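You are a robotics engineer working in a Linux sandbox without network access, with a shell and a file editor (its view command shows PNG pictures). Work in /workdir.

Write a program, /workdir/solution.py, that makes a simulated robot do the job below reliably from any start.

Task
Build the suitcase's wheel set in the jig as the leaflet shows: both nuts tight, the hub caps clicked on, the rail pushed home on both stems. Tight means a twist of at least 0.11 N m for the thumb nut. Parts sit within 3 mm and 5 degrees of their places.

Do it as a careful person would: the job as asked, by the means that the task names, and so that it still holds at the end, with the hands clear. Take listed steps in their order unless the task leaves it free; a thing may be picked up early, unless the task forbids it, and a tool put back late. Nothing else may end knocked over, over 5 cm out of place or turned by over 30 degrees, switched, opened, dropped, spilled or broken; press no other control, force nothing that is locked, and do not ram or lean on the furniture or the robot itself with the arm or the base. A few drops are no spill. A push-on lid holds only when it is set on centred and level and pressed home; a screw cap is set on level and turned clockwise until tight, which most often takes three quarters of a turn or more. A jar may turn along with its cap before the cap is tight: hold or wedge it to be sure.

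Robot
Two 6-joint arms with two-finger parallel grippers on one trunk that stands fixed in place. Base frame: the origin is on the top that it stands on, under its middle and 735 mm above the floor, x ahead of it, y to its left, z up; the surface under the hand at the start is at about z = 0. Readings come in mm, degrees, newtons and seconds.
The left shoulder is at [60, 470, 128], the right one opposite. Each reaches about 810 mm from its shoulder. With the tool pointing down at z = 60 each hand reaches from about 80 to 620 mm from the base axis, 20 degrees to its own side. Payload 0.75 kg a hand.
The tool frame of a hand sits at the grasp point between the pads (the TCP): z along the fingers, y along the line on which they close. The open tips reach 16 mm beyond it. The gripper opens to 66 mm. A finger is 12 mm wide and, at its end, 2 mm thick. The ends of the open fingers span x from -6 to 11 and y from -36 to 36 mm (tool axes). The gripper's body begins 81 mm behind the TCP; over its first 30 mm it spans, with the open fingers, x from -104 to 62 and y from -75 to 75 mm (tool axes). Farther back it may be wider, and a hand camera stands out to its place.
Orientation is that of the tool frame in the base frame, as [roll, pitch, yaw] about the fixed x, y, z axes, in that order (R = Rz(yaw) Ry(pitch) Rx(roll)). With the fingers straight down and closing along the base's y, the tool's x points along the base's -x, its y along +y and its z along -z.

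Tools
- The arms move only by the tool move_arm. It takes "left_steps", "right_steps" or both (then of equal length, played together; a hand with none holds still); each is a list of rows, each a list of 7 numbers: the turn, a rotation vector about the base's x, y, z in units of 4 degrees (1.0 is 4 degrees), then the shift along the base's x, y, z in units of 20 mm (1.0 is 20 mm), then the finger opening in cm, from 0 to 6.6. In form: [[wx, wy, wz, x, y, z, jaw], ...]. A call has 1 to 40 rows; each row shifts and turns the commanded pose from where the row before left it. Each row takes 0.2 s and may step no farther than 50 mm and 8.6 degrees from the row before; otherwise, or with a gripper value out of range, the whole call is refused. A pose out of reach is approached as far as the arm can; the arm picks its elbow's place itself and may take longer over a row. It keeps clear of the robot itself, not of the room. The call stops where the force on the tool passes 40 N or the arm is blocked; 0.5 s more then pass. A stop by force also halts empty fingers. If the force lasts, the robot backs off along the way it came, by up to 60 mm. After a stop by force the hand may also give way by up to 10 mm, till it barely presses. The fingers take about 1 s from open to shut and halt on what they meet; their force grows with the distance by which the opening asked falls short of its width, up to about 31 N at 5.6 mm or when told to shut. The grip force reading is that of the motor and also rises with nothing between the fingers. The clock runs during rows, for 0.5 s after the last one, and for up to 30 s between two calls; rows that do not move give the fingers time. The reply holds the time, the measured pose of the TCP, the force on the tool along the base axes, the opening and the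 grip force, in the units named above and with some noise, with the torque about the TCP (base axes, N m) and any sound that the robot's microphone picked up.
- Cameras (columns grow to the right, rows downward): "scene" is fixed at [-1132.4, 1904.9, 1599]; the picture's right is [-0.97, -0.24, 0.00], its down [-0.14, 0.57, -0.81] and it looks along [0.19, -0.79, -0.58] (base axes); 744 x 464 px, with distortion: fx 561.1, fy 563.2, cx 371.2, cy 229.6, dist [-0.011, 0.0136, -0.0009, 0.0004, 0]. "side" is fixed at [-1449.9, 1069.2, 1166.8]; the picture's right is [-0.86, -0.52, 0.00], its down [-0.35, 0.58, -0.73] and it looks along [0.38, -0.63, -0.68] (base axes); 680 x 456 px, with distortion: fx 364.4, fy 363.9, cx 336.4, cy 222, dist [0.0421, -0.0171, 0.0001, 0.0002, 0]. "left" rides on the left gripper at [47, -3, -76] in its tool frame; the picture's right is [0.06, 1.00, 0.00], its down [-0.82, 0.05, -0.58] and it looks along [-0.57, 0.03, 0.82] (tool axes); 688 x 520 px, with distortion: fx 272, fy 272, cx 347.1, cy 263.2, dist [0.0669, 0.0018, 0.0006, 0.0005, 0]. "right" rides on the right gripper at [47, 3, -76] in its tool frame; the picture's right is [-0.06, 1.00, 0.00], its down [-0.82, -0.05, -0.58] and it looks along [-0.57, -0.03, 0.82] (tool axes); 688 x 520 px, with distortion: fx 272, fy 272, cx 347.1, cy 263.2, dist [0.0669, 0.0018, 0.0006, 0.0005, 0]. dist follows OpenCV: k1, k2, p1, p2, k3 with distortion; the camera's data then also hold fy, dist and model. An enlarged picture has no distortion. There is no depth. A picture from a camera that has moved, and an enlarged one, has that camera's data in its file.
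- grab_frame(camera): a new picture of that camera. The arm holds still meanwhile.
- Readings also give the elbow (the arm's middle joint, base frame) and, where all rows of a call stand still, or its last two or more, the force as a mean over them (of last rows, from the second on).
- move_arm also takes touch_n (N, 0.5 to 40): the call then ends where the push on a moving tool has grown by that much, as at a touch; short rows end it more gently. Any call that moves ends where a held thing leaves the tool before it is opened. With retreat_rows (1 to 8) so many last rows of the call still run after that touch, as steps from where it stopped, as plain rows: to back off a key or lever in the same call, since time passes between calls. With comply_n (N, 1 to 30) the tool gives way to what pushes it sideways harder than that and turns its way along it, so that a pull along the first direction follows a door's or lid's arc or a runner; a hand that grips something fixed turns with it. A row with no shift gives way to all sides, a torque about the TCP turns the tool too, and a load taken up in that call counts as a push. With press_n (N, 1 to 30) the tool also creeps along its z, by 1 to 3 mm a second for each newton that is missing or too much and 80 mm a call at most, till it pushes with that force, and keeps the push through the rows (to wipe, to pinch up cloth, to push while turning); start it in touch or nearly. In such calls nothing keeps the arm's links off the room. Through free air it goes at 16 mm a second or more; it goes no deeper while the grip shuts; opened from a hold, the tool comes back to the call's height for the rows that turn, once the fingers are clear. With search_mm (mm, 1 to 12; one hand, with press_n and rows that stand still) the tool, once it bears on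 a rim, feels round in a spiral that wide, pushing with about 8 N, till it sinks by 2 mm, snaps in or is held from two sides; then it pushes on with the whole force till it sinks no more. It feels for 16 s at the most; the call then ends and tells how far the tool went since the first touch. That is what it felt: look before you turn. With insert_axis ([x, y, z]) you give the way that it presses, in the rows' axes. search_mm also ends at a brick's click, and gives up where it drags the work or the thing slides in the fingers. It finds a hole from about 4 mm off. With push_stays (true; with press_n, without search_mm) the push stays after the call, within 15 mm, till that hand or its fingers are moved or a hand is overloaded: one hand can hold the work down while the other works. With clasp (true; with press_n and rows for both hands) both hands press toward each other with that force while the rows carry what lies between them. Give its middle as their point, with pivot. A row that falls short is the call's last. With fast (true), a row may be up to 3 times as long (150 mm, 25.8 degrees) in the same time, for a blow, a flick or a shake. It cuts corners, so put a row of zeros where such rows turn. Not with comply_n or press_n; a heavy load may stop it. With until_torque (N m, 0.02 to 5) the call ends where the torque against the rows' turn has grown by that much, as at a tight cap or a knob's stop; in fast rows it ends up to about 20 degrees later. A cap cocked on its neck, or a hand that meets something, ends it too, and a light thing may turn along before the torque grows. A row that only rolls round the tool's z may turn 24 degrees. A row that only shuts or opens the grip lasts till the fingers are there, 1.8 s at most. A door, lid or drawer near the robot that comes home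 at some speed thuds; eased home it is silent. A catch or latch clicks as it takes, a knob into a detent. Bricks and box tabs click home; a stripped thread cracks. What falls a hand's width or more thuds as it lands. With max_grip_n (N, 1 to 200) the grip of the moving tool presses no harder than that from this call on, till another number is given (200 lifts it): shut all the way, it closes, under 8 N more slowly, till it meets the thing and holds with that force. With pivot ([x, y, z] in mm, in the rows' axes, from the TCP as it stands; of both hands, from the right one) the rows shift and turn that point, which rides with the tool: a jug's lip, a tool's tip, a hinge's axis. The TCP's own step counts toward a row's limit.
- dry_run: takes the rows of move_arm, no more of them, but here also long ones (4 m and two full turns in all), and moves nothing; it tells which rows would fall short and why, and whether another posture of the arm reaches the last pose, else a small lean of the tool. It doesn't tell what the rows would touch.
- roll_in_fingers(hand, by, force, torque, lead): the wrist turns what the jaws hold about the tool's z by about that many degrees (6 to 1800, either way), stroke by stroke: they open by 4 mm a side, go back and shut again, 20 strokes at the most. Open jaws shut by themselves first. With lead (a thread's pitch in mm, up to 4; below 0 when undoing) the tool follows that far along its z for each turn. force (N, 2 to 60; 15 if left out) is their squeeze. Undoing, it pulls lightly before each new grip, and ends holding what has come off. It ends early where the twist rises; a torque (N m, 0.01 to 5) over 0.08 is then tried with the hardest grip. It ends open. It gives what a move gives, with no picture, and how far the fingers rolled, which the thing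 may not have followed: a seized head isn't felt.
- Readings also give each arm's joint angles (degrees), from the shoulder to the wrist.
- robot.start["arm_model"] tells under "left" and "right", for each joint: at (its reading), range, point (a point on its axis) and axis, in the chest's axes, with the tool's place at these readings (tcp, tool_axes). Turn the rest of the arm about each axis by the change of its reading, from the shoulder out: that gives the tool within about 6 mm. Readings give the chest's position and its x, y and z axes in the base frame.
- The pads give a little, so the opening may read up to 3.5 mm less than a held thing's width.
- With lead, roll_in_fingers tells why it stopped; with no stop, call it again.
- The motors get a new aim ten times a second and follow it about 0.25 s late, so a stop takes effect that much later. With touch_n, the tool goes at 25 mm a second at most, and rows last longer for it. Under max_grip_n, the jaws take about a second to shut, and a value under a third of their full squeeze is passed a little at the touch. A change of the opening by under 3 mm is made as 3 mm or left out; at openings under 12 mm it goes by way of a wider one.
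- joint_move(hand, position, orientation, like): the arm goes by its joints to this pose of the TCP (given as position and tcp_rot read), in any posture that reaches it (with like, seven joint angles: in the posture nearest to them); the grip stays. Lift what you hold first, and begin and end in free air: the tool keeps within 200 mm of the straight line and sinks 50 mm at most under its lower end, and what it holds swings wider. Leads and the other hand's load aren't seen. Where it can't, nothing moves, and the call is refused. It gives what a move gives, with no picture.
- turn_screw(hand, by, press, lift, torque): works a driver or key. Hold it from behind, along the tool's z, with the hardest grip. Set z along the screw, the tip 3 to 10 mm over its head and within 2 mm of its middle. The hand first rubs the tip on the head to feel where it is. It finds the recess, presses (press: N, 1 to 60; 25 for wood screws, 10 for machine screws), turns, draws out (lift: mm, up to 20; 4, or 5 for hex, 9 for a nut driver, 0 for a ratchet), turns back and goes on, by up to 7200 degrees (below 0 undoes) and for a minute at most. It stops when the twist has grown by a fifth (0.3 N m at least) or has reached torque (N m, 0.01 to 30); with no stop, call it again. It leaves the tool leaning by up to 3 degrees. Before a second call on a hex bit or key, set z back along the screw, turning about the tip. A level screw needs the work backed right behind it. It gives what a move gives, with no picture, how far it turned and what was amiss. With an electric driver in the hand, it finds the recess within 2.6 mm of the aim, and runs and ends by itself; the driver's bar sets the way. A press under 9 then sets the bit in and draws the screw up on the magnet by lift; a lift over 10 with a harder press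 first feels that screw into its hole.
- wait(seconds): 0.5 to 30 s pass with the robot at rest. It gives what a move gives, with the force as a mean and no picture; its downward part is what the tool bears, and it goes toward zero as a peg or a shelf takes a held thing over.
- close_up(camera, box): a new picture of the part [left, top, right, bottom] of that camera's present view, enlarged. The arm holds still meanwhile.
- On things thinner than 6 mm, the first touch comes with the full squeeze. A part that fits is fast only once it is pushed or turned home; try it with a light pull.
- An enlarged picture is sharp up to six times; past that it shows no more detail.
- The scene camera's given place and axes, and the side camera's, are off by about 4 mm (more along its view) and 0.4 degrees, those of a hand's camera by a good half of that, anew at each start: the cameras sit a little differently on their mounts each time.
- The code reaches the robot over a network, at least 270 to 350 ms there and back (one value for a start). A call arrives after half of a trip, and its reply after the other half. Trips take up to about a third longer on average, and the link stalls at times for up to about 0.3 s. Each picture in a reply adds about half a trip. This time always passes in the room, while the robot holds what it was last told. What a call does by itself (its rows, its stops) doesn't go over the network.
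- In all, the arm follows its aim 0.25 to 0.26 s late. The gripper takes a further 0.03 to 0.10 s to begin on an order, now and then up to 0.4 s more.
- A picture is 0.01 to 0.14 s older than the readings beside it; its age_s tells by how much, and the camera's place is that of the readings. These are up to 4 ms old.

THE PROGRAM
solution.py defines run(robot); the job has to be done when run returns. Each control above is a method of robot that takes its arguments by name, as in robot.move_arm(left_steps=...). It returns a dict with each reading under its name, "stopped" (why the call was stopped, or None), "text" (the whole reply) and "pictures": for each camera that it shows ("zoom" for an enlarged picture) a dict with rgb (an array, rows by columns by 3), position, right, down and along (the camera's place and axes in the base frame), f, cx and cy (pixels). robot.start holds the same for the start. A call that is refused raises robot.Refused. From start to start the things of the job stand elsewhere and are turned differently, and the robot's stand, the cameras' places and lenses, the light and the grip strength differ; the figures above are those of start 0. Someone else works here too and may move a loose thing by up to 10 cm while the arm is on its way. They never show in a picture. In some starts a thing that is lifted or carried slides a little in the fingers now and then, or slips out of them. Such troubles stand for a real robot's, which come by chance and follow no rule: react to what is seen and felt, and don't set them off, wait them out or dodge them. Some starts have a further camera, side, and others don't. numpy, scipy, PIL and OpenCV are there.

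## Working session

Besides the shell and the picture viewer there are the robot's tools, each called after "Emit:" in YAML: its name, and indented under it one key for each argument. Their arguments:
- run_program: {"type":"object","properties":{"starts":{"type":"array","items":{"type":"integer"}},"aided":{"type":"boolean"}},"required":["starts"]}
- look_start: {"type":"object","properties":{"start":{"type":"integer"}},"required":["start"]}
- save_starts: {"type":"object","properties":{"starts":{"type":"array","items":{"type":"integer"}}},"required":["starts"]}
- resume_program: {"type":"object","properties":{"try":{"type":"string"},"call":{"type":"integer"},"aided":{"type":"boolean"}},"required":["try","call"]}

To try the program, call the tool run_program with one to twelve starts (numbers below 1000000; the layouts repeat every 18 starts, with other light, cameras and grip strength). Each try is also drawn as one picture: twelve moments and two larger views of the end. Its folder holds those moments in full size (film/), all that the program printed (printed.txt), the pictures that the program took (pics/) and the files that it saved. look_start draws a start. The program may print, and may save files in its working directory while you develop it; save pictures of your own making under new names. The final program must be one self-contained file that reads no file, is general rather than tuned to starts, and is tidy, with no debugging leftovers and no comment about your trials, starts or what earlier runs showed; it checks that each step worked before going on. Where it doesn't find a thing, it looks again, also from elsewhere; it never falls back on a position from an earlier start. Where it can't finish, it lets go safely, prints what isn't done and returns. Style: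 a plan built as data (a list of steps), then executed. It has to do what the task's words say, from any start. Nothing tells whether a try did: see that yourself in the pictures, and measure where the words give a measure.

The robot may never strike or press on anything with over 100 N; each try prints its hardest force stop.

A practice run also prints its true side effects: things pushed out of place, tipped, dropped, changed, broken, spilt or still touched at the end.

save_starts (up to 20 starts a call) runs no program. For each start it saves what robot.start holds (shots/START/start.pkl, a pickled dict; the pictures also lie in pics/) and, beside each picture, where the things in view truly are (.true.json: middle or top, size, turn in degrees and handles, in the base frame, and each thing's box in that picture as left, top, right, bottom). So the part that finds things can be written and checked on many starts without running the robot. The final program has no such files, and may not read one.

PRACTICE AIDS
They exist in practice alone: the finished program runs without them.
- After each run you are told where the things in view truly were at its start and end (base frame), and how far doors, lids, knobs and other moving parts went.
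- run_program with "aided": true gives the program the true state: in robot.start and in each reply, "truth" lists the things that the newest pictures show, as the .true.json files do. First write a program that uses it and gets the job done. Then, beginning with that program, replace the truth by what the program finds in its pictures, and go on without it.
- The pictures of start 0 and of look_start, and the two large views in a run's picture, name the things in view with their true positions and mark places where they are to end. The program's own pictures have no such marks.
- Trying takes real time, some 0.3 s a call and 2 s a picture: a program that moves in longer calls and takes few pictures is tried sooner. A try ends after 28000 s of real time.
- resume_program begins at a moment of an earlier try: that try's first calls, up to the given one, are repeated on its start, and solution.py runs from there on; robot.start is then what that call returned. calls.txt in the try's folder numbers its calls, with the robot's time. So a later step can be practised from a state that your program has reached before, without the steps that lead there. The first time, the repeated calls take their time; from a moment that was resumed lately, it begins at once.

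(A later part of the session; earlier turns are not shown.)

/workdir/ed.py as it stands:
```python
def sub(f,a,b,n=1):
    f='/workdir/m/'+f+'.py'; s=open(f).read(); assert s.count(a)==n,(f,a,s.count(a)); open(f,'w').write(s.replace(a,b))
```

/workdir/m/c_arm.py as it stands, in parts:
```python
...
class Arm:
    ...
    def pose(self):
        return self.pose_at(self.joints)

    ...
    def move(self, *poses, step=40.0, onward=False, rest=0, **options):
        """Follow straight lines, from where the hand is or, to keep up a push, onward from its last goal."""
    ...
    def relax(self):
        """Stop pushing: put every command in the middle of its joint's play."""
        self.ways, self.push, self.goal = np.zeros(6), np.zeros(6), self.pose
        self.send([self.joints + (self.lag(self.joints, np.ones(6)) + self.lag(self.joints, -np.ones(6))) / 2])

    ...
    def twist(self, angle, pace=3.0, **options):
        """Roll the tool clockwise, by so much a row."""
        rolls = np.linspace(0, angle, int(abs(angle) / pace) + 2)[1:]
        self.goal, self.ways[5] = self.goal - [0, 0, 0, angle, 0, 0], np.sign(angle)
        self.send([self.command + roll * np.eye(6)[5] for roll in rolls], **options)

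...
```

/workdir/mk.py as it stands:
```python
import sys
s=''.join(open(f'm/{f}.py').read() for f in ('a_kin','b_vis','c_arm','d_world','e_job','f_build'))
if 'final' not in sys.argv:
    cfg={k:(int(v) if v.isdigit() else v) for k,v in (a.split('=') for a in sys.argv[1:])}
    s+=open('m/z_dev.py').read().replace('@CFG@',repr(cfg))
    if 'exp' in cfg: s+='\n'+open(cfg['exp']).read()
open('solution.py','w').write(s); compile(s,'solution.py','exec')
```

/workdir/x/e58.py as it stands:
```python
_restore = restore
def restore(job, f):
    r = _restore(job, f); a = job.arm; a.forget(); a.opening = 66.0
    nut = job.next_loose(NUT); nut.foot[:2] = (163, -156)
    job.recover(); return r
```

```bash
cd /workdir; cat m/c_arm.py; cat m/d_world.py
```

```text
# ---------------------------------------------------------------- the arms

CAMERA_PLACES = {"left": np.array([47.0, -2.8, -75.8]), "right": np.array([47.0, 2.8, -75.8])}
CAMERA_AXES = {side: Rotation.from_euler("xyz", [-35.1, 0, turn], degrees=True).as_matrix()
               for side, turn in (("left", 86.56), ("right", 93.44))}
FULL_OPENING = 66.0
SHOULDER_STIFFNESS, ELBOW_STIFFNESS, ELBOW_FRICTION = 3000.0, 5000.0, 3000.0  # N mm a degree, and N mm


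class Setback(Exception):
    """Something went wrong that another try may put right."""


class Impasse(Exception):
    """The job cannot go on."""


class Arm:
    """One soft arm, driven in true poses.

    A joint truly stands at its reading plus a constant offset, and trails its command by a lag
    that depends on the way it last turned. Every command is sent ahead by that lag.
    """

    def __init__(self, robot, side):
        self.robot, self.side = robot, side
        self.errors = np.zeros(13)  # six joint offsets, the camera's shift and tilt on its mount, the arm's tilt
        self.mount = CAMERA_PLACES[side]
        self.skew = (np.zeros(3), np.eye(3))  # how the pictures' data differ from the readings
        self.lags = {1: np.array([0.15, -0.25, 0.1, 0.2, 0.3, 0.1]),
                     -1: np.array([-0.15, -2.15, -1.0, -0.2, -0.25, -0.2])}
        self.cast = np.zeros(2)
        self.opening, self.hold, self.snapped = FULL_OPENING, None, False
        self.read(robot.start)
        self.forget()

    def read(self, reply):
        self.reply = reply
        axes = Rotation.from_euler("xyz", reply[self.side + "_tcp_rot"], degrees=True).as_matrix()
        self.reading = (np.array(reply[self.side + "_position"], float), axes)
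        self.joints = inverse(self.side, *self.reading)
        self.gap = reply[self.side + "_finger_gap"]
        self.snapped |= "heard: snap" in reply.get("text", "")

    def tool_at(self, joints, errors=None):
        """The true place and axes of the tool at these readings."""
        errors = self.errors if errors is None else errors
        point, axes = forward(self.side, joints + errors[:6])
        tilt, shoulder = rotation([*errors[11:], 0]), SHOULDERS[self.side]
        return shoulder + (point - shoulder) @ tilt.T, tilt @ axes

    def pose_at(self, joints):
        return pose_of(*self.tool_at(joints), joints[0] - joints[5])

    @property
    def pose(self):
        return self.pose_at(self.joints)

    def joints_for(self, pose):
        tilt, shoulder = rotation([*self.errors[11:], 0]), SHOULDERS[self.side]
        return inverse(self.side, shoulder + (pose[:3] - shoulder) @ tilt, tilt.T @ axes_of(pose)) - self.errors[:6]

    def reaches(self, pose, elbow=24):
        q = self.joints_for(pose)
        within = np.all(q > JOINT_LIMITS[0]) and np.all(q < JOINT_LIMITS[1])
        return bool(within and q[2] > elbow and abs(q[0] - pose[3]) < JOINT_LIMITS[1, 5])

    def bearing_to(self, point):
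        return heading(np.asarray(point)[:2] - SHOULDERS[self.side][:2])

    def lag(self, joints, ways):
        """The lag of joints that turn these ways; the shoulder sags the more the farther it reaches."""
        reach = apart(forward(self.side, joints)[0], SHOULDERS[self.side])
        return np.where(ways > 0, self.lags[1], self.lags[-1]) - [0, 0.0025 * (reach - 400), 0, 0, 0, 0]

    def rows(self, commands, longest=49.0, widest=8.5):
        """Rows that lead from the present command through these."""
        rows, (point, axes) = [], forward(self.side, self.sent)
        for command in commands:
            new_point, new_axes = forward(self.side, command)
            shift = new_point - point
            turn = Rotation.from_matrix(new_axes @ axes.T).as_rotvec(degrees=True)
            n = int(max(np.linalg.norm(shift) / longest, np.linalg.norm(turn) / widest)) + 1
            rows += [[*(turn / n / 4).tolist(), *(shift / n / 20).tolist(), self.opening / 10]] * n
            point, axes = new_point, new_axes
        return rows

    def send(self, commands, **options):
        """Play joint commands."""
        rows = self.rows(np.array(commands) + self.push)
        for first in range(0, len(rows), 40):
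            self.read(self.robot.move_arm(**{self.side + "_steps": rows[first:first + 40]}, **options))
            if self.reply["stopped"] or "out of reach" in self.reply["text"]:
                self.forget()
                if "until_torque" in options and "torque" in str(self.reply["stopped"]):
                    return
                raise Setback(f"the {self.side} arm stopped short: {self.reply['stopped'] or 'out of reach'}")
        self.command, self.sent = commands[-1].copy(), commands[-1] + self.push
        self.played += len(rows)

    def forget(self):
        """The command is no longer known: take it to be the reading until the next restart."""
        self.command, self.sent, self.goal = self.joints.copy(), self.joints.copy(), self.pose
        self.ways, self.push, self.played = np.zeros(6), np.zeros(6), np.inf

    def restart(self, pose):
        """Go to a nearby pose in free air by an absolute command, which undoes the drift of the rows played."""
        goal = self.joints_for(pose)
        ways = np.where(goal > self.joints, 1, -1)
        command = goal + self.lag(goal, ways)
        point, axes = forward(self.side, command)
        try:
            self.read(self.robot.joint_move(
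                hand=self.side, position=point.tolist(), like=list(self.reply[self.side + "_joint angles"]),
                orientation=Rotation.from_matrix(axes).as_euler("xyz", degrees=True).tolist()))
        except self.robot.Refused:
            return
        self.command, self.sent, self.goal = command, command, pose
        self.ways, self.push, self.played = ways, np.zeros(6), 0

    def move(self, *poses, step=40.0, onward=False, rest=0, **options):
        """Follow straight lines, from where the hand is or, to keep up a push, onward from its last goal."""
        path, self.push = [self.goal if onward else self.pose], np.zeros(6)
        for pose in poses:
            change = pose - path[-1]
            n = int(max(np.linalg.norm(change[:3]) / step, np.linalg.norm(change[3:]) / min(8, step))) + 1
            path += [path[-1] + change * k / n for k in range(1, n + 1)]
        path.insert(-1, 0.25 * path[-2] + 0.75 * path[-1])
        expected, commands = self.joints_for(path[0]), [self.command]
        for pose in path[1:]:
            goal = self.joints_for(pose)
            turning = abs(goal - expected) > 0.1
            ways = np.where(turning, np.sign(goal - expected), self.ways)
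            if np.any((ways != self.ways)[1:3]):
                commands.append(np.where(ways != self.ways, expected + 0.8 * self.lag(goal, ways), commands[-1]))
            commands.append(np.where(turning, goal + self.lag(goal, ways), commands[-1]))
            expected, self.ways = np.where(turning, goal, expected), ways
        self.goal = path[-1]
        self.send(commands[1:] + commands[-1:] * rest, **options)

    def glide(self, *poses, step=40.0):
        """Move through free air, and learn from it how far the shoulder and the elbow trail just here."""
        self.move(*poses, step=step, rest=1)
        misses = np.clip(self.command - self.joints - self.lag(self.joints, self.ways), -0.8, 0.8) * abs(self.ways)
        for way, lag in self.lags.items():
            lag[1:3] += (np.where(self.ways == way, 0.5, 0.25) * misses)[1:3]

    def permits(self, *poses):
        """Whether the robot's own body leaves room for these poses."""
        path = [a + (b - a) * k / 3 for a, b in zip((self.pose, *poses), poses) for k in (1, 2, 3)]
        rows = self.rows([self.joints_for(pose) for pose in path], 500, 120)
        return "short by" not in self.robot.dry_run(**{self.side + "_steps": rows})["text"]

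    def back_off(self):
        """If the robot's own body has held the arm up, move a little away from it."""
        if "would meet" in self.reply.get("text", ""):
            poses = (self.pose + make_pose(20 * unit(heading(self.pose) + turn) + [0, 0, 15]) for turn in (0, 45, -45, 90, -90))
            self.send([self.joints_for(next((pose for pose in poses if self.permits(pose)), self.pose))])
            self.forget()

    def relax(self):
        """Stop pushing: put every command in the middle of its joint's play."""
        self.ways, self.push, self.goal = np.zeros(6), np.zeros(6), self.pose
        self.send([self.joints + (self.lag(self.joints, np.ones(6)) + self.lag(self.joints, -np.ones(6))) / 2])

    def press(self, force=0.0, dip=0.0):
        """Bear down with about this force, or dip by this much if nothing is in the way.

        Only the shoulder and the elbow are wound up, so a blocked hand stays upright and in its place.
        """
        reach = apart(self.pose, SHOULDERS[self.side])
        overhang = reach - UPPER_ARM * np.sin(np.radians(self.joints[1] + ELBOW_OFFSET))
        push = np.array([0, force * reach / SHOULDER_STIFFNESS + np.degrees(dip / reach),
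                         max(force * overhang - ELBOW_FRICTION, 0) / ELBOW_STIFFNESS, 0, 0, 0])
        change, self.push = push - self.push, push
        self.send([self.command - change * share for share in (0.75, 0.5, 0.25, 0, 0, 0)])

    def bear_down(self, force):
        """Press with this force, and keep it up while the work gives."""
        start = self.pose[2]
        for share in (0.5, 1, 1):
            self.press(share * force, dip=start - self.pose[2])

    def stir(self, radius, laps=3):
        """Swing the tool's tip out and back in a spiral, with the wrist."""
        phases = np.linspace(0, 1, 12 * laps + 1)
        swing = np.degrees(radius / HAND) * np.sin(np.pi * phases) ** 0.5
        turns = np.zeros((len(phases), 6))
        turns[:, 3], turns[:, 4] = swing * np.cos(2 * np.pi * laps * phases), swing * np.sin(2 * np.pi * laps * phases)
        self.send(self.command + turns)

    def twist(self, angle, pace=3.0, **options):
        """Roll the tool clockwise, by so much a row."""
        rolls = np.linspace(0, angle, int(abs(angle) / pace) + 2)[1:]
        self.goal, self.ways[5] = self.goal - [0, 0, 0, angle, 0, 0], np.sign(angle)
        self.send([self.command + roll * np.eye(6)[5] for roll in rolls], **options)

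    def carried(self, point, joints=None):
        """Where a point of the tool frame is."""
        tcp, axes = self.tool_at(self.joints if joints is None else joints)
        return tcp + axes @ point

    def approach(self, pose, point, lift, within=0.5):
        """Set a point of the tool down where it is in this pose.

        The hand stops a little short, the wrist, which has the finest steps, takes aim,
        and the shoulder alone lowers it the rest of the way.
        """
        target, raised = pose[:3] + axes_of(pose) @ point, self.joints_for(pose)
        raised[1] -= np.degrees(lift / apart(pose, SHOULDERS[self.side]))
        self.glide(self.pose_at(raised), step=10)
        for attempt in range(8):
            here = self.carried(point)
            rates = np.column_stack([self.carried(point, self.joints + 0.1 * np.eye(6)[j]) - here for j in (1, 3, 4)]) * 10
            turns = np.linalg.solve(rates, target - here)
            astray = abs(turns) * np.linalg.norm(rates, axis=0) > within + 0.03 * attempt
            if attempt == 7 or not astray[1:].any():
                break
            command = self.command.copy()
            for j, turn in zip(np.array([3, 4])[astray[1:]], turns[1:][astray[1:]]):
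                way = self.ways[j] = np.sign(turn)
                command[j] = way * max(way * (self.joints[j] + turn + self.lags[way][j]), way * command[j] + 0.15)
            self.send([command] * 2)
        reached, command = self.joints.copy(), self.command.copy()
        reached[1] += turns[0]
        command[1], self.ways[1] = (reached + self.lag(reached, np.ones(6)))[1], 1
        self.goal = self.pose_at(reached)
        self.send([self.command + (command - self.command) * k / 3 for k in (1, 2, 3)])

    def grip(self, opening, **options):
        self.opening = min(opening, FULL_OPENING)
        self.send([self.command] * 2, **options)
        return self.gap

    def release(self, opening):
        """Ease the grip before opening, so that nothing springs away."""
        self.relax()
        for squeeze in (8, 2):
            self.grip(0, max_grip_n=squeeze)
        self.grip(opening, max_grip_n=200)

    def cameras(self, joints, errors):
        """The true place and axes of the hand's camera."""
        point, axes = self.tool_at(joints, errors)
        return point + axes @ (self.mount + errors[6:9]), axes @ rotation([*errors[9:11], 0]) @ CAMERA_AXES[self.side]

    def joints_in(self, picture):
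        """The joint readings at the moment of a picture, from the camera's data."""
        u, _, v = np.linalg.svd(camera_axes(picture))
        axes = self.skew[1].T @ u @ v @ CAMERA_AXES[self.side].T
        return inverse(self.side, picture["position"] - self.skew[0] - axes @ self.mount, axes)

    def view_of(self, picture):
        return View(picture, self.cast, *self.cameras(self.joints_in(picture), self.errors))

    def picture(self):
        return self.robot.grab_frame(camera=self.side)["pictures"][self.side]

    def look(self, picture=None):
        picture = picture or self.picture()
        self.joints = self.joints_in(picture)
        return self.view_of(picture)

    def look_closely(self, point, radius):
        """An enlarged view of a level circle."""
        whole = View(self.robot.start["pictures"][self.side], self.cast, *self.cameras(self.joints, self.errors))
        pixels = whole.project(point + radius * unit(np.arange(0, 360, 30)))
        size = np.array(whole.rgb.shape[1::-1]) - 2
        half = size / 2 * np.clip(np.max(np.ptp(pixels, axis=0) / size), 0.17, 1)
        middle = np.clip((pixels.min(0) + pixels.max(0)) / 2, half, size - half)
        box = np.concatenate([middle - half, middle + half]).round().astype(int).tolist()
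        return self.look(self.robot.close_up(camera=self.side, box=box)["pictures"]["zoom"])

    def calibrate(self, shots):
        """Find the errors that make the landmarks in all (reading, picture) pairs fall together."""
        pictures = [picture for _, picture in shots]
        self.cast = colour_cast(pictures)
        turns = [camera_axes(p) @ (axes @ CAMERA_AXES[self.side]).T for (_, axes), p in shots]
        shifts = least_squares(lambda s: np.ravel([point + s[:3] + axes @ s[3:] - p["position"] for (point, axes), p in shots]),
                               np.append(np.zeros(3), self.mount), loss="soft_l1", f_scale=0.2).x
        self.mount, self.skew = shifts[3:], (shifts[:3], Rotation.from_matrix(turns).mean().as_matrix())
        joints = np.array([self.joints_in(p) for p in pictures])
        doubt = np.array([1, 1, 1, 3, 3, 3, 3, 3, 3, 0.25, 0.25, 0.6, 0.6])
        for gates in ((45, 30, 20, 12, 6), (6, 3, 2)):
            marks = []
            for shot, picture in enumerate(pictures):
                plan = Plan.below(self.view_of(picture))
                marks += [(shot, k, fit.centre[2], *(fit.centre - plan.view.place) @ plan.view.axes)
                          for k, kind in enumerate(LANDMARKS) for fit in detect(plan, kind)]
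            shot, kind, z, *rays = np.array(marks).reshape(-1, 6).T
            shot, rays = shot.astype(int), np.transpose(rays)
            ranges = np.linalg.norm(rays, axis=1)

            def landmarks(errors):
                places, axes = self.cameras(joints, errors)
                ways = np.einsum("nij,nj->ni", axes[shot], rays)
                return (places[shot] + ways * ((z - places[shot, 2]) / ways[:, 2])[:, None])[:, :2]

            def misfit(errors):
                points = landmarks(errors)
                return np.concatenate([((points[i] - points[j]) * weights).ravel(), 0.1 * errors / doubt])

            for gate in gates:
                points = landmarks(self.errors)
                close = (apart(points[:, None], points[None]) < gate) & (kind[:, None] == kind)
                i, j = np.nonzero(np.triu(close, 1))
                weights = (300 / np.hypot(ranges[i], ranges[j]) / np.sqrt(close.sum(1)[i]))[:, None]
                self.errors = least_squares(misfit, self.errors, loss="soft_l1", f_scale=gate / 20).x
        paired = np.union1d(i, j)
        return kind[paired], landmarks(self.errors)[paired], np.median(abs(misfit(self.errors)))


def camera_axes(picture):
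    return np.column_stack([picture[key] for key in ("right", "down", "along")])


# ---------------------------------------------------------------- the bench

BOARD_TOP, BOARD_HALF = 18.0, np.array([80.0, 125.0])
SCREW_PLACES = np.array([[x, y, 0.0] for x in (-71, 71) for y in (-116, 116)])
POCKET_PLACES = np.array([[40.4, -68.7, 0.0], [40.4, 81.3, 0.0]])
MAP_LOW, MAP_HIGH = np.array([-140.0, -700.0]), np.array([780.0, 420.0])


@dataclass(eq=False)
class Thing:
    kind: Kind
    foot: np.ndarray  # the middle of its underside; of a leg, that of its eye
    yaw: float = 0.0
    bearing: "Thing" = None  # of a wheel, the bearing that was put in it
    missed: tuple = ()  # grasps that failed on it

    def discs(self):
        """Middles and radii of circles that cover it from above."""
        if self.kind is RAIL:
            local = [(x, 0, 12) for x in range(-90, 91, 10)]
        elif self.kind is LEG:
            local = [(0, 0, 12), (-18, -6, 13), (-39, -12, 16), (-58, -12, 6), (-71, -12, 6)]
        else:
            local = [(0, 0, max(self.kind.width / 2, 13 if self.kind is AXLE else 0))]
        local = np.array(local, float)
        return self.foot + (local * [1, 1, 0]) @ about(2, self.yaw).T, local[:, 2]


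def gather(fits, radius):
    """Fits from many views in groups that lie together, the largest group first."""
    groups = []
    for fit in fits:
        group = next((g for g in groups if apart(g[0].centre, fit.centre) < radius), None)
        groups.append([fit]) if group is None else group.append(fit)
    return sorted(groups, key=lambda group: -sum(fit.share for fit in group))


def find_jig(screws):
    """The board's middle and turn, from the four screws in its corners."""
    groups = gather(screws, 4)
    points = np.array([np.median([fit.centre for fit in group], 0) for group in groups]).reshape(-1, 3)
    best = (0, None, None)
    for first in points[:12]:
        for second in points[:12]:
            for a, b in ((0, 1), (2, 3), (0, 3), (1, 2)):
                yaw = wrap(heading(second - first) - heading(SCREW_PLACES[b] - SCREW_PLACES[a]))
                corners = first + (SCREW_PLACES - SCREW_PLACES[a]) @ about(2, yaw).T
                corner, group = np.nonzero(apart(corners[:, None], points[None]) < 4)
                votes = sum(len(groups[g]) for g in group)
                if abs(yaw) < 45 and len(set(corner)) >= 3 and votes > best[0]:
                    best = (votes, corner, group)
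    if not best[0]:
        return None
    local, seen = SCREW_PLACES[best[1]], points[best[2]]
    a, b = local - local.mean(0), seen - seen.mean(0)
    yaw = np.degrees(np.arctan2(np.cross(a, b)[:, 2].sum(), np.sum(a * b)))
    return seen.mean(0) - about(2, yaw) @ local.mean(0), yaw


class Bench:
    """Where the jig, the loose parts and all other things are."""

    def __init__(self, plans):
        self.things, fits = [], {kind: [] for kind in PARTS}
        seen, table, wood = np.zeros((3, *(MAP_HIGH - MAP_LOW).astype(int)), np.float32)
        for plan in plans:
            for kind in PARTS:
                fits[kind] += detect(plan, kind)
            move = np.float32([[1, 0, plan.corner[1] - MAP_LOW[1]], [0, 1, plan.corner[0] - MAP_LOW[0]]])
            for total, layer in ((seen, plan.seen.astype(np.float32)), (table, plan.colours["table"]), (wood, plan.colours["wood"])):
                total += cv2.warpAffine(layer, move, total.shape[::-1], flags=cv2.INTER_NEAREST)
        for kind, wanted in PARTS.items():
            groups = [g for g in gather(fits[kind], 45 if kind is RAIL else 10) if self.vacant(g[0].centre)]
            for group in groups[:wanted]:
                yaws = [group[0].yaw + wrap(fit.yaw - group[0].yaw, 180) for fit in group]
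                foot = np.median([fit.centre for fit in group], 0) - [0, 0, kind.face]
                self.things.append(Thing(kind, foot, np.median(yaws)))
        self.things.sort(key=lambda thing: apart(thing.foot, SHOULDERS["right"]))
        loose = np.zeros(seen.shape, np.uint8)
        for thing in self.things:
            for middle, radius in zip(*thing.discs()):
                cv2.circle(loose, (middle[:2] - MAP_LOW)[::-1].astype(int).tolist(), int(radius + 5 + 0.4 * thing.kind.height), 1, -1)
        wooden = ndimage.binary_fill_holes(ndimage.binary_opening(wood > 0.5 * seen, np.ones((17, 17))))
        other = (table + wood <= 0.55 * seen) & (loose == 0) & ~ndimage.binary_dilation(wooden, iterations=5)
        self.cover = cv2.blur((table < 0.5 * seen).astype(np.float32), (121, 121))  # high on large things, such as the leaflet
        self.wood, self.other = self.distances(wooden), self.distances(ndimage.binary_opening(other, np.ones((3, 3))))

    def put(self, thing):
        """List a thing as the next of its kind to be used."""
        self.things = [thing] + self.others(thing)

    def others(self, thing, beyond=-1.0):
        return [t for t in self.things if t is not thing and apart(t.foot, thing.foot) > beyond]

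    def strike(self, thing):
        self.things = self.others(thing)

    def vacant(self, point):
        """Whether a point lies on the table and under no listed part."""
        return 0 < point[0] < 680 and -600 < point[1] < 300 and all(apart(point, t.foot) > 15 for t in self.things)

    @staticmethod
    def distances(mask):
        """The distance to the mask, below zero within it."""
        outside, inside = (cv2.distanceTransform(m.astype(np.uint8), cv2.DIST_L2, 5) for m in (~mask, mask))
        return outside - inside

    @staticmethod
    def read(layer, points):
        cells = np.clip(points[..., :2] - MAP_LOW, 0, np.array(layer.shape) - 1).astype(int)
        return layer[cells[..., 0], cells[..., 1]]

    def room(self, points, besides=None):
        """The level distance from each point to the nearest thing that reaches up to it."""
        wood, other, z = self.read(self.wood, points), self.read(self.other, points), points[..., 2]
        room = np.minimum(other + 0.3 * z, np.where(z < BOARD_TOP + 2, wood, np.inf))
        for thing in self.others(besides, 8) if besides else self.things:
            middles, radii = thing.discs()
            gap = (apart(points[..., None, :], middles) - radii).min(-1)
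            room = np.minimum(room, np.where(z < thing.foot[2] + thing.kind.height + 4, gap, np.inf))
        return room


# ---------------------------------------------------------------- choosing grasps

FINGERTIP = 16.0  # how far the tips reach beyond the TCP
TIP = np.array([0, 0, FINGERTIP])
BODY = np.array([[-104, 25, -81], [-104, -25, -81], [-104, 0, -81], [-60, 30, -81], [-60, -30, -81], [62, 35, -81], [62, -35, -81],
                 [62, 0, -81], [20, 75, -81], [20, -75, -81], [-20, 75, -81], [-20, -75, -81]], float)
CRAMPED = 180.0  # a wrist nearer than this to its shoulder is in the way of its own arm
LEG_GRIP = 15.0  # the fingers stand this much askew on a leg's eye, clear of its neck
TRAVEL, HOVER = 145.0, 70.0  # the TCP's height on its way, and its rise over a grasp to look


def hand_points(opening):
    """Points on the outside of the fingers and the gripper's body, in the tool frame."""
    fingers = [[x, side * (opening / 2 + 2 + 0.42 * up), FINGERTIP - up]
               for up in (0, 10, 22, 38, 58) for side in (-1, 1) for x in (-6 - 0.12 * up, 2, 10 + 0.12 * up)]
    return np.vstack([fingers, BODY])


def opening_for(kind):
    return min(kind.width + 16, FULL_OPENING)


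def grasp_pose(thing, yaw, tilt=0.0, toward=0.0):
    """The pose that takes the thing between the fingertips, with the tool leaning toward a heading."""
    pose = make_pose(thing.foot, yaw, tilt * unit(toward - 90)[:2])
    axes = axes_of(pose)
    corners = np.array([[x, y * thing.kind.width / 2, FINGERTIP] for x in (-6, 6) for y in (-1, 1)])
    pose[:2] -= (axes @ [0, 0, FINGERTIP - 5])[:2]
    pose[2] += thing.kind.tips - (corners @ axes.T)[:, 2].min()
    return pose


def hover_over(pose):
    """Where the hand looks from before it goes down to this pose."""
    return pose + [*(-HOVER * axes_of(pose)[:, 2]), 0, 0, 0]


def wrist_of(pose):
    return pose[:3] - HAND * axes_of(pose)[:, 2]


def folding(arm, pose):
    """What it costs that the arm has to fold up tightly for this pose."""
    return max(CRAMPED - apart(wrist_of(pose), SHOULDERS[arm.side]), 0) / 20


def grasps(bench, arm, thing, upright):
    """(cost, yaw, tilt, toward) of the grasps that the arm reaches, the best first."""
    bearing = arm.bearing_to(thing.foot)
    if thing.kind is LEG:
        yaws = [(thing.yaw + LEG_GRIP + slant + half, 0.05 * abs(slant)) for slant in (0, -10, 7) for half in (0, 180)]
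    elif thing.kind is RAIL:
        yaws = [(thing.yaw, 0), (thing.yaw + 180, 0)]
    else:
        yaws = [(bearing + turn, 0) for turn in range(-160, 161, 10)]
    found, points = [], hand_points(opening_for(thing.kind))
    inward = 180 * (apart(thing.foot, SHOULDERS[arm.side]) < CRAMPED)
    for yaw, cost in yaws:
        yaw = bearing + wrap(yaw - bearing)
        ahead = bearing + wrap(yaw - bearing, 180)
        headings = np.array([ahead, (ahead + bearing) / 2, bearing] if thing.kind is LEG else [ahead]) + inward
        for tilt, toward in [(0, 0)] + [(t, h) for t in (8, 14, 20, 27, 34) for h in headings if not upright]:
            pose = grasp_pose(thing, yaw, tilt, toward)
            sideways = tilt * abs(np.sin(np.radians(toward - yaw)))
            if sideways < 24 and arm.reaches(pose, 32) and arm.reaches(hover_over(pose), 28):
                tight = np.maximum(7 - bench.room(pose[:3] + points @ axes_of(pose).T, thing), 0)
                crowding = 0.3 * np.sum(tight[:-len(BODY)] ** 2) ** 0.5 + 0.15 * np.sum(tight[-len(BODY):] ** 2) ** 0.5
                repeats = sum(abs(yaw - old[0]) < 25 and tilt == old[1] for old in thing.missed)
                ease = ((yaw - bearing) / 130) ** 2 + 0.04 * tilt + 0.2 * sideways
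                found.append((cost + crowding + folding(arm, pose) + repeats + ease, yaw, tilt, toward))
    return sorted(found)
```

```bash
cd /workdir; cat m/a_kin.py m/b_vis.py; cat ed.py; cat lo.sh; ls runs | tail -30; nproc
```

```text
"""Build the suitcase's wheel set in its jig.

Both hands first survey the table and calibrate themselves on the round parts that they see.
The left hand ferries what the right one cannot reach; the right hand does the building.
Lengths are in mm and angles in degrees, in the base frame.
"""
from contextlib import suppress
from dataclasses import dataclass, replace

import cv2
import numpy as np
from scipy import ndimage
from scipy.optimize import least_squares
from scipy.spatial.transform import Rotation

# ---------------------------------------------------------------- kinematics
# A pose is [x, y, z, yaw, lean about x, lean about y] of the TCP; without lean the tool points down.

SHOULDERS = {"left": np.array([60.0, 470.0, 128.0]), "right": np.array([60.0, -470.0, 128.0])}
TRUNK = np.zeros(3)
UPPER_ARM, FOREARM, HAND, ELBOW_OFFSET = 305.9, 300.0, 199.75, 11.235
JOINT_LIMITS = np.array([[-170, -100, 6, -170, 8, -168], [170, 67, 172, 170, 122, 168]])
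DOWN = np.diag([-1.0, 1.0, -1.0])


def about(axis, angle):
    """Rotation matrices about the axis 1 (y) or 2 (z)."""
    c, s = np.cos(np.radians(angle)), np.sin(np.radians(angle))
    i, j = (axis + 1) % 3, (axis + 2) % 3
    matrix = np.zeros(np.shape(angle) + (3, 3))
    matrix[..., axis, axis], matrix[..., i, i], matrix[..., j, j] = 1, c, c
    matrix[..., i, j], matrix[..., j, i] = -s, s
    return matrix


def rotation(vector):
    return Rotation.from_rotvec(vector, degrees=True).as_matrix()


def unit(angle):
    """Level unit vectors at these headings."""
    a = np.radians(angle)
    return np.stack([np.cos(a), np.sin(a), np.zeros_like(a)], -1)


def heading(vector):
    return np.degrees(np.arctan2(vector[1], vector[0]))


def wrap(angle, period=360):
    return (angle + period / 2) % period - period / 2


def apart(a, b):
    """Level distance between points."""
    return np.linalg.norm(np.asarray(a)[..., :2] - np.asarray(b)[..., :2], axis=-1)


def make_pose(point, yaw=0.0, lean=(0.0, 0.0)):
    return np.array([*point, yaw, *lean], float)


def at_height(pose, z):
    return np.array([*pose[:2], z, *pose[3:]], float)


def axes_of(pose):
    return rotation([pose[4], pose[5], 0]) @ about(2, pose[3]) @ DOWN


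def pose_of(point, axes, near_yaw):
    normal = np.cross([0, 0, -1], axes[:, 2])
    lean = normal / max(np.linalg.norm(normal), 1e-9) * np.degrees(np.arccos(np.clip(-axes[2, 2], -1, 1)))
    yaw = heading((rotation(-lean) @ axes @ DOWN)[:, 0])
    return make_pose(point, near_yaw + wrap(yaw - near_yaw), lean[:2])


def forward(side, joints):
    """The TCP's place and axes for one set of joint angles, or for many."""
    q = np.moveaxis(joints, -1, 0)
    waist = about(2, q[0])
    forearm = waist @ about(1, q[1] + q[2])
    axes = forearm @ about(2, q[3]) @ about(1, q[4]) @ about(2, q[5])
    elbow = SHOULDERS[side] + UPPER_ARM * (waist @ about(1, q[1] + ELBOW_OFFSET))[..., 2]
    return elbow + FOREARM * forearm[..., 2] + HAND * axes[..., 2], axes


def inverse(side, point, axes):
    """Joint angles with the elbow up; out of reach, the arm is stretched toward the point."""
    wrist = point - HAND * axes[:, 2] - SHOULDERS[side]
    span = min(np.linalg.norm(wrist), UPPER_ARM + FOREARM - 0.01)
    slope = np.degrees(np.arctan2(np.hypot(*wrist[:2]), wrist[2]))
    upper = np.degrees(np.arccos((UPPER_ARM**2 + span**2 - FOREARM**2) / (2 * UPPER_ARM * span)))
    lower = np.degrees(np.arccos((FOREARM**2 + span**2 - UPPER_ARM**2) / (2 * FOREARM * span)))
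    waist, shoulder = heading(wrist), slope - upper - ELBOW_OFFSET
    m = (about(2, waist) @ about(1, slope + lower)).T @ axes
    return np.array([waist, shoulder, slope + lower - shoulder, heading(m[:, 2]),
                     np.degrees(np.arccos(np.clip(m[2, 2], -1, 1))), heading([-m[2, 0], m[2, 1]])])


# ---------------------------------------------------------------- seeing

TABLE_TINT = np.array([-0.22, -0.17])  # log(red / green) and log(blue / green) of the table in white light
FINGER_SHADE = np.array([[0, 228], [272, 184], [278, 240], [170, 519], [0, 519]])  # an open finger, with a margin
RED, BRASS, BLUE, PALE, STEEL, GREY = (1, -1, 0), (1, 0, -1), (0, -1, 1), (0.3, 0.2, 0.5), (-0.6, 0, 1), None


def colour_ratios(rgb):
    smooth = cv2.GaussianBlur(rgb, (0, 0), 0.8) + 3
    return np.log(smooth[..., 0] / smooth[..., 1]), np.log(smooth[..., 2] / smooth[..., 1]), smooth[..., 1]


def colour_cast(pictures):
    """A camera's cast, from the green table that fills the top of its pictures."""
    a, b, light = colour_ratios(np.vstack([p["rgb"][:200:2, ::2] for p in pictures]).astype(np.float32))
    lit = light > 50
    table = lit & (a + b > -1.0) & (a < np.percentile(a[lit], 15) + 0.08) & (b < 0.1)
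    return np.array([np.median(a[table]), np.median(b[table])]) - TABLE_TINT


class View:
    """A picture without its colour cast, and the place and axes of the camera that took it."""

    def __init__(self, picture, cast, place, axes):
        self.rgb = picture["rgb"] * np.exp([-cast[0], 0, -cast[1]]).astype(np.float32)
        self.f, self.middle = picture["f"], np.array([picture["cx"], picture["cy"]])
        self.distortion = np.array(picture.get("dist", np.zeros(5)), float)
        self.place, self.axes = place, axes

    def project(self, points):
        local = (np.asarray(points, float) - self.place) @ self.axes
        x, y = np.moveaxis(local[..., :2] / np.maximum(local[..., 2:], 1e-3), -1, 0)
        k1, k2, p1, p2 = self.distortion[:4]
        r2 = x * x + y * y
        k = 1 + k1 * r2 + k2 * r2 * r2
        bent = [x * k + 2 * p1 * x * y + p2 * (r2 + 2 * x * x), y * k + p1 * (r2 + 2 * y * y) + 2 * p2 * x * y]
        return np.clip(np.stack(bent, -1) * self.f + self.middle, -1e4, 1e4)

    def contains(self, pixels, margin=2):
        return np.all((pixels > margin) & (pixels < np.array(self.rgb.shape[1::-1]) - 1 - margin), -1)

    def slide(self, point, z):
        """The point at height z that lies behind this one in the picture."""
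        ray = np.asarray(point, float) - self.place
        return self.place + ray * (z - self.place[2]) / ray[..., 2:]

    def sample(self, image, points):
        pixels = self.project(points).astype(np.float32)
        return cv2.remap(image, pixels, None, cv2.INTER_LINEAR, borderMode=cv2.BORDER_CONSTANT)

    def fit(self, outline, colour, guess, yaw=0.0, span=2.0):
        """Lay an outline on the edges where a colour fades outward; None if too little of it shows."""
        if colour is GREY:
            a, b, _ = colour_ratios(self.rgb)
            image = -100 * np.minimum(abs(a) + abs(b), 0.4)
        else:
            image = self.rgb @ np.array(colour, np.float32)
        centre, growth = np.array(guess, float), 0.0
        pixel = max(np.linalg.norm(centre - self.place) / self.f, 0.12)
        for reach in (span, min(span, 1 + 2 * pixel), min(span, 0.4 + 2 * pixel)):
            turn = about(2, yaw)
            arms, normals = outline.points @ turn.T, outline.normals @ turn.T
            points = centre + arms + growth * normals
            points[np.sum((self.place - points) * normals, 1) > 0, 2] -= outline.depth
            steps = np.linspace(-1, 1, 61) * (reach + 2 * pixel)
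            lines = points[:, None] + normals[:, None] * steps[:, None]
            seen = self.contains(self.project(lines)).all(1)
            if seen.sum() < 0.4 * len(seen):
                return None
            pace = steps[1] - steps[0]
            slope = -ndimage.gaussian_filter1d(self.sample(image, lines), max(0.7 * pixel / pace, 0.8), order=1, mode="nearest")
            peak = np.where(abs(steps) <= reach, slope, -np.inf).argmax(1).clip(1, 59)
            before, top, after = (slope[np.arange(len(peak)), peak + k] for k in (-1, 0, 1))
            shifts = steps[peak] + pace * np.clip(0.5 * (before - after) / np.minimum(before - 2 * top + after, -1e-6), -1, 1)
            trust = seen * np.clip(top / max(np.percentile(top[seen], 60), 1e-6), 0, 1) ** 2
            system = np.column_stack([normals[:, :2], np.radians(np.cross(arms, normals)[:, 2]), np.ones(len(arms))])
            weights = trust
            for scale in (reach, reach / 2, 2 * pixel, pixel, 0.6 * pixel, 0.6 * pixel):
                normal = system.T @ (system * weights[:, None]) + np.diag([1e-3, 1e-3, 1e-5, 0.5])
                change = np.linalg.solve(normal, system.T @ (weights * shifts) - [0, 0, 0, 0.5 * growth])
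                misses = shifts - system @ change
                weights = trust / (1 + (misses / scale) ** 2) ** 2
            centre[:2] += change[:2]
            yaw, growth = yaw + change[2], growth + change[3]
        share = np.mean((abs(misses) < 0.15 + 0.6 * pixel) & (trust > 0.1))
        return Fit(centre, yaw, growth, share, np.median(top[seen]) / pace * pixel)

    def bore(self, radius, guess, span):
        """The middle of a level circle along which the colour changes in any way; None if there is none."""
        middle, ways = np.array(guess, float), unit(np.arange(0, 360, 7.5))
        image = np.log(cv2.GaussianBlur(self.rgb, (0, 0), max(0.12 * self.f / np.linalg.norm(middle - self.place), 0.7)) + 12)
        for pitch, n in ((0.4, int(span / 0.4)), (0.1, 4)):
            grid = middle + pitch * np.moveaxis(np.mgrid[-n:n + 1, -n:n + 1, :1], 0, -1).reshape(-1, 1, 3)
            inside, outside = (self.sample(image, grid + (radius + offset) * ways) for offset in (-0.35, 0.35))
            scores = np.tanh(np.linalg.norm(outside - inside, axis=-1) / 0.15).mean(1)
            middle = grid[scores.argmax(), 0]
        return middle if scores.max() > 0.8 else None


@dataclass
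class Fit:
    centre: np.ndarray
    yaw: float
    growth: float  # how much wider than its outline the thing looks
    share: float  # how much of the outline lies on edges
    contrast: float


@dataclass
class Outline:
    points: np.ndarray
    normals: np.ndarray
    depth: float = 0.0  # where the side has the top's colour, the near edge lies this much lower


def circle(radius, depth=0.0):
    normals = unit(np.arange(48) * 7.5)
    return Outline(radius * normals, normals, depth)


def polyline(*edges, depth=0.0, pitch=2.5):
    """An outline of straight edges ((x0, y0), (x1, y1)), each running anticlockwise."""
    points, normals = [], []
    for start, end in np.array(edges, float):
        length = np.linalg.norm(end - start)
        n = max(int(length / pitch), 2)
        points += [[*(start + (end - start) * (k + 0.5) / n), 0] for k in range(n)]
        normals += [[(end - start)[1] / length, (start - end)[0] / length, 0]] * n
    return Outline(np.array(points), np.array(normals), depth)


class Plan:
    """A view laid flat at one height, one cell to the millimetre, with the cells sorted by colour."""

    def __init__(self, view, low, high, z):
        self.view, self.corner = view, np.array([*np.floor(low), z])
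        rows, columns = (np.ceil(high) - np.floor(low)).astype(int)
        cells = np.moveaxis(np.mgrid[:rows, :columns, :1], 0, -1)[:, :, 0] + self.corner
        pixels = view.project(cells).astype(np.float32)
        clear = np.ones(view.rgb.shape[:2], np.float32)
        cv2.fillPoly(clear, [FINGER_SHADE, FINGER_SHADE * [-1, 1] + [694, 0]], 0)
        clear, a, b, light = (cv2.remap(layer, pixels, None, cv2.INTER_LINEAR) for layer in (clear, *colour_ratios(view.rgb)))
        self.seen = (clear > 0.99) & (apart(cells, view.place) < 1.3 * (view.place[2] - z))
        table = (a < -0.1) & (b < -0.03) & (a + b < -0.24)
        grey = ~table & (abs(a) < 0.16) & (b > -0.3) & (b < 0.17)
        colours = {"table": table, "grey": grey, "black": grey & (light < 0.62 * ndimage.maximum_filter(light, 19)),
                   "red": (a > 0.38) & (b > -0.35), "brass": (a > 0.12) & (b < -0.95),
                   "blue": (b >= 0.17) & (a < 0.15), "wood": (a > -0.03) & (b < -0.22)}
        self.colours = {name: (mask & self.seen).astype(np.float32) for name, mask in colours.items()}

    @classmethod
    def below(cls, view, z=10.0):
        """A plan of all that the view shows from steeply above."""
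        rays = np.array([[x, y, 1.0] for x in (-1.2, 0, 1.2) for y in (-0.9, -0.3, 0.3)]) @ view.axes.T
        drop = np.maximum(-rays[:, 2], np.hypot(*rays[:, :2].T) / 1.3)
        corners = view.place[:2] + rays[:, :2] * ((view.place[2] - z) / drop)[:, None]
        return cls(view, corners.min(0), corners.max(0), z)

    @classmethod
    def around(cls, view, middle, half, z=10.0):
        return cls(view, np.asarray(middle[:2]) - half, np.asarray(middle[:2]) + half, z)

    def match(self, bands, least):
        """Points round which each band (colour, inner and outer radius, wanted or not) looks as it should."""
        score = np.ones(self.seen.shape, np.float32)
        for colour, inner, outer, wanted in bands:
            radii = np.hypot(*np.mgrid[-int(outer):int(outer) + 1, -int(outer):int(outer) + 1])
            band = ((radii >= inner) & (radii <= outer)).astype(np.float32)
            hits, seen = (cv2.filter2D(layer, -1, band / band.sum(), borderType=cv2.BORDER_CONSTANT)
                          for layer in (self.colours[colour], self.seen.astype(np.float32)))
            share = np.clip(hits / np.maximum(seen, 0.1), 0, 1)
            score *= (share if wanted else (1 - share) ** 2) * (seen > (0.85 if wanted else 0.6))
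        labels, count = ndimage.label(score > least)
        return [self.corner + [*cell, 0] for cell in ndimage.center_of_mass(score, labels, range(1, count + 1))]

    def patches(self, colour, least, most):
        """The cells of every patch of this colour whose area lies in this range."""
        labels, _ = ndimage.label(self.colours[colour])
        for label, box in enumerate(ndimage.find_objects(labels), 1):
            cells = np.argwhere(labels[box][..., None] == label)
            if least < len(cells) < most:
                yield cells + [box[0].start, box[1].start, 0] + self.corner


@dataclass(eq=False)
class Kind:
    """What a kind of part looks like, and how it is held."""
    name: str
    outline: Outline
    colour: tuple  # weights of red, green and blue whose sum falls at the outline
    face: float  # height of the outline over the part's foot
    bands: tuple = ()
    width: float = 0.0  # between the fingers
    tips: float = 0.0  # height of the fingertips over the part's foot
    height: float = 0.0
    foot: float = 0.0  # height of the foot where the part is laid out
    bloom: float = 0.0  # how much wider its shine makes it look

    def fits(self, gap):
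        """Whether fingers this far apart hold such a part."""
        return -5 < gap - self.width < 2


LEG_EDGES = (((-49, -24.6), (-30.3, -24.6)), ((-30.3, -24.6), (-7.5, -11.1)), ((-5.3, 10.4), (-30, 0.7)), ((-30, 0.7), (-49, 0.7)))
LEG_BOSS, LEG_BORE = unit(np.arange(-105, 100, 12.0)), 4.3


def leg_outline(side=1):
    edges = polyline(*LEG_EDGES)
    flip = [1, side, 1]
    return Outline(np.vstack([edges.points, 11.8 * LEG_BOSS]) * flip, np.vstack([edges.normals, LEG_BOSS]) * flip, 13.0)


RAIL_OUTLINE = polyline(((-97, -11), (97, -11)), ((97, 11), (-97, 11)), depth=43, pitch=8)
RAIL_ENDS = polyline(((100, -8), (100, 8)), ((-100, 8), (-100, -8)), pitch=1.5)
RAIL_OUTLINE = Outline(np.vstack([RAIL_OUTLINE.points, RAIL_ENDS.points]), np.vstack([RAIL_OUTLINE.normals, RAIL_ENDS.normals]), 43.0)

AXLE = Kind("axle", circle(13.4), GREY, 8.0, (("grey", 6, 11.5, True), ("grey", 16.5, 19.5, False)), 8.0, 9.0, 62.0, bloom=0.75)
WHEEL = Kind("wheel", circle(18.5), PALE, 12.0, (("black", 20.5, 24, True), ("grey", 13.5, 17, True), ("black", 13.5, 17, False)), 52.0, 3.0, 12.0)
BEARING = Kind("bearing", circle(9.35), RED, 13.0, (("red", 7, 9, True), ("red", 13, 16, False)), 22.0, 6.5, 13.0)
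LEG = Kind("leg", leg_outline(), BLUE, 13.0, (), 23.5, 2.0, 13.0)
WASHER = Kind("washer", circle(15.4), PALE, 4.0, (("grey", 7.5, 14, True), ("grey", 19, 22, False)), 31.0, -1.0, 4.0, 18.0)
NUT = Kind("nut", circle(12.5), BRASS, 9.0, (("brass", 6.5, 11, True), ("brass", 18, 21, False)), 26.0, 2.0, 9.0)
CAP = Kind("cap", circle(15.8, 9.0), BLUE, 12.5, (("blue", 0, 14, True), ("blue", 23, 27, False)), 32.0, 3.0, 12.5)
RAIL = Kind("rail", RAIL_OUTLINE, GREY, 43.0, (), 22.0, 22.0, 43.0)
SCREW = Kind("screw", circle(4.0), STEEL, 18.0, (("wood", 0, 2.5, False), ("wood", 5.7, 7.3, True)))
STACK = Kind("castor", circle(26.0), GREY, 0.0, (), 54.0, 0.0, 76.0)
PARTS = {WHEEL: 4, BEARING: 4, NUT: 2, LEG: 2, CAP: 2, WASHER: 2, AXLE: 2, RAIL: 1}  # the most distinct first
LANDMARKS = (WHEEL, BEARING, WASHER, NUT, SCREW)


def guesses(plan, kind, level):
    """Rough places and turns at which a part of this kind may lie."""
    if kind is LEG:
        for cells in plan.patches("blue", 800, 2600):
            middle = plan.view.slide(cells.mean(0), level + 7)
            along = heading(np.linalg.eigh(np.cov(cells[:, :2].T))[1][:, 1])
            for yaw in (along - LEG_SLANT, along - LEG_SLANT + 180):
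                yield middle - about(2, yaw) @ LEG_MIDDLE, yaw
    elif kind is RAIL:
        grey = cv2.resize(plan.colours["grey"], None, fx=0.25, fy=0.25, interpolation=cv2.INTER_AREA)
        offsets, best = np.moveaxis(np.mgrid[-32:33, -32:33], 0, -1) * 4.0, (0.0,)
        for yaw in range(0, 180, 4):
            along, across = np.moveaxis(abs(offsets @ about(2, yaw)[:2, :2]), -1, 0)
            body, ends = (along < 98) & (across < 10), (along > 108) & (along < 128) & (across < 10)
            flanks = (along < 98) & (across > 14) & (across < 45)
            pattern = body / body.sum() - 0.5 * flanks / flanks.sum() - 0.5 * ends / ends.sum()
            score = cv2.filter2D(grey, -1, pattern.astype(np.float32), borderType=cv2.BORDER_CONSTANT)
            best = max(best, (score.max(), yaw, np.unravel_index(score.argmax(), score.shape)))
        if best[0] > 0.6:
            yield plan.view.slide(plan.corner + [4 * best[2][0] + 1.5, 4 * best[2][1] + 1.5, 0], level + 21), best[1]
    else:
        for point in plan.match(kind.bands, 0.62 if kind is CAP else 0.45):
            yield plan.view.slide(point, level + kind.face - kind.outline.depth / 2), 0.0


LEG_MIDDLE, LEG_SLANT = np.array([-21.0, -6.6, 0.0]), 19.0


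def detect(plan, kind, level=None):
    """The fitted outlines of all parts of this kind that a plan shows, standing at this level."""
    found, level = [], kind.foot if level is None else level
    for point, yaw in guesses(plan, kind, level):
        if kind is RAIL:
            return [Fit(np.array([*point[:2], level + RAIL.face]), yaw, 0.0, 1.0, 0.0)]
        span = {"leg": 5.0, "screw": 1.5}.get(kind.name, 2.5)
        fit = plan.view.fit(kind.outline, kind.colour, [*point[:2], level + kind.face], yaw, span)
        if fit and fit.share > 0.65 and abs(fit.growth - kind.bloom) < 1.1 and all(apart(fit.centre, f.centre) > 5 for f in found):
            found.append(fit)
    return found


def sub(f,a,b,n=1):
    f='/workdir/m/'+f+'.py'; s=open(f).read(); assert s.count(a)==n,(f,a,s.count(a)); open(f,'w').write(s.replace(a,b))
#!/bin/bash
# lo.sh run from to : compact log
sed -n "/^== $2 /,/^== $3 /p" runs/$1*/log.txt | grep -v -E "dry_run|grasp [a-z]+ right 0.0|gap |^[0-9]+ view|^[0-9]+ (sight .* [01]\.[0-9]+ -?[01]\.[0-9]+ [01]\.[0-9]+$|measure [a-z]+ z -?0\.)|sunk .* excess -|at grasp \[ ?-?[01]\.[0-9 ]+ -?[01]\.[0-9 ]+ -?[01]\." | awk '{ if ($1=="truth") {t=$0} else { if (t!="" && ($2=="inspect"||$2=="pride")) print t; if ($2!="measure") t=""; print } }' | sed 's/-0\.00 //; s/ 0\. \]/]/g' | cut -c1-${4:-150}
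040_start31
041_start31
042_start31
043_start31
044_start44
044_start45
044_start46
044_start47
044_start48
044_start49
044_start50
044_start51
044_start52
044_start53
044_start54
044_start55
045_start56
045_start57
045_start58
045_start59
045_start60
045_start61
045_start62
045_start63
045_start65
045_start66
045_start67
045_start68
046_start57
047_start58
2
```

```bash
cd /workdir; python - <<'E'
from ed import sub
sub('f_build','''                arm.twist(-200, 8.4)
                arm.relax()
                arm.move(arm.pose + [0, 0, 30''','''                arm.twist(arm.pose[3] - start[3], 8.4)
                arm.relax()
                arm.move(arm.pose + [0, 0, 30''')
E
python mk.py resume=runs/045_start58/state16.pkl.gz exp=x/e58.py; tail -5 runs/047_start58/calls.txt; ls runs/047_start58
```

```text
972 1759.0 s move_arm
973 1761.0 s move_arm
974 1762.3 s move_arm
975 1764.5 s move_arm
976 1767.3 s move_arm
calls.txt
film
film.png
log.txt
moves.txt
pics
printed.txt
solution.py
state16.pkl.gz
```

Emit:
resume_program:
  try: "045_start58"
  call: 807
  aided: true

```text
start 58: the program ran to its end; ended at 2081 s after 311 calls; force stops 0; side effects: none; picture: runs/048_start58/film.png
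truly, at the start (base frame, mm): wheel axle middle [268.0, -382.0, 31.0], turned -85.0 degrees; wheel bearing middle [379.0, 113.0, 7.0], turned 12.0 degrees; suitcase wheel middle [451.0, -120.0, 6.0], turned -79.0 degrees; wheel bearing middle [514.0, 128.0, 7.0], turned 179.0 degrees; suitcase wheel middle [268.0, 152.0, 6.0], turned -154.0 degrees; castor leg middle [402.0, 12.0, 7.0], turned 40.0 degrees; wheel washer middle [370.0, -427.0, 20.0], turned -91.0 degrees; wheel axle middle [431.0, -408.0, 31.0], turned -146.0 degrees; wheel bearing middle [119.0, -163.0, 7.0], turned -85.0 degrees; suitcase wheel middle [162.0, -29.0, 6.0], turned -7.0 degrees; wheel bearing middle [457.0, -264.0, 7.0], turned -43.0 degrees; suitcase wheel middle [246.0, -3.0, 6.0], turned -94.0 degrees; castor leg middle [400.0, 163.0, 7.0], turned 93.0 degrees; wheel washer middle [368.0, -489.0, 20.0], turned -91.0 degrees; castor rail middle [218.0, -203.0, 22.0], turned -91.0 degrees; thumb nut middle [172.0, -125.0, 5.0], turned -159.0 degrees
truly, at the end (base frame, mm): wheel axle middle [375.0, -244.0, 43.0], turned -93.0 degrees; wheel bearing middle [375.0, -244.0, 53.0], turned -78.0 degrees; suitcase wheel middle [376.0, -244.0, 52.0], turned -103.0 degrees; wheel bearing middle [375.0, -94.0, 53.0], turned 70.0 degrees; suitcase wheel middle [376.0, -94.0, 52.0], turned 124.0 degrees; castor leg middle [343.0, -250.0, 40.0], turned -91.0 degrees; wheel washer middle [375.0, -94.0, 61.0], turned 52.0 degrees; wheel axle middle [375.0, -94.0, 43.0], turned -153.0 degrees; wheel bearing middle [376.0, -244.0, 27.0], turned -169.0 degrees; suitcase wheel middle [376.0, -244.0, 26.0], turned -89.0 degrees; wheel bearing middle [375.0, -94.0, 27.0], turned -74.0 degrees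; suitcase wheel middle [376.0, -94.0, 26.0], turned -163.0 degrees; castor leg middle [343.0, -100.0, 40.0], turned -91.0 degrees; wheel washer middle [375.0, -244.0, 61.0], turned 168.0 degrees; castor rail middle [313.0, -180.0, 40.0], turned -90.0 degrees; thumb nut middle [375.0, -94.0, 68.0], turned -166.0 degrees
DONE
```

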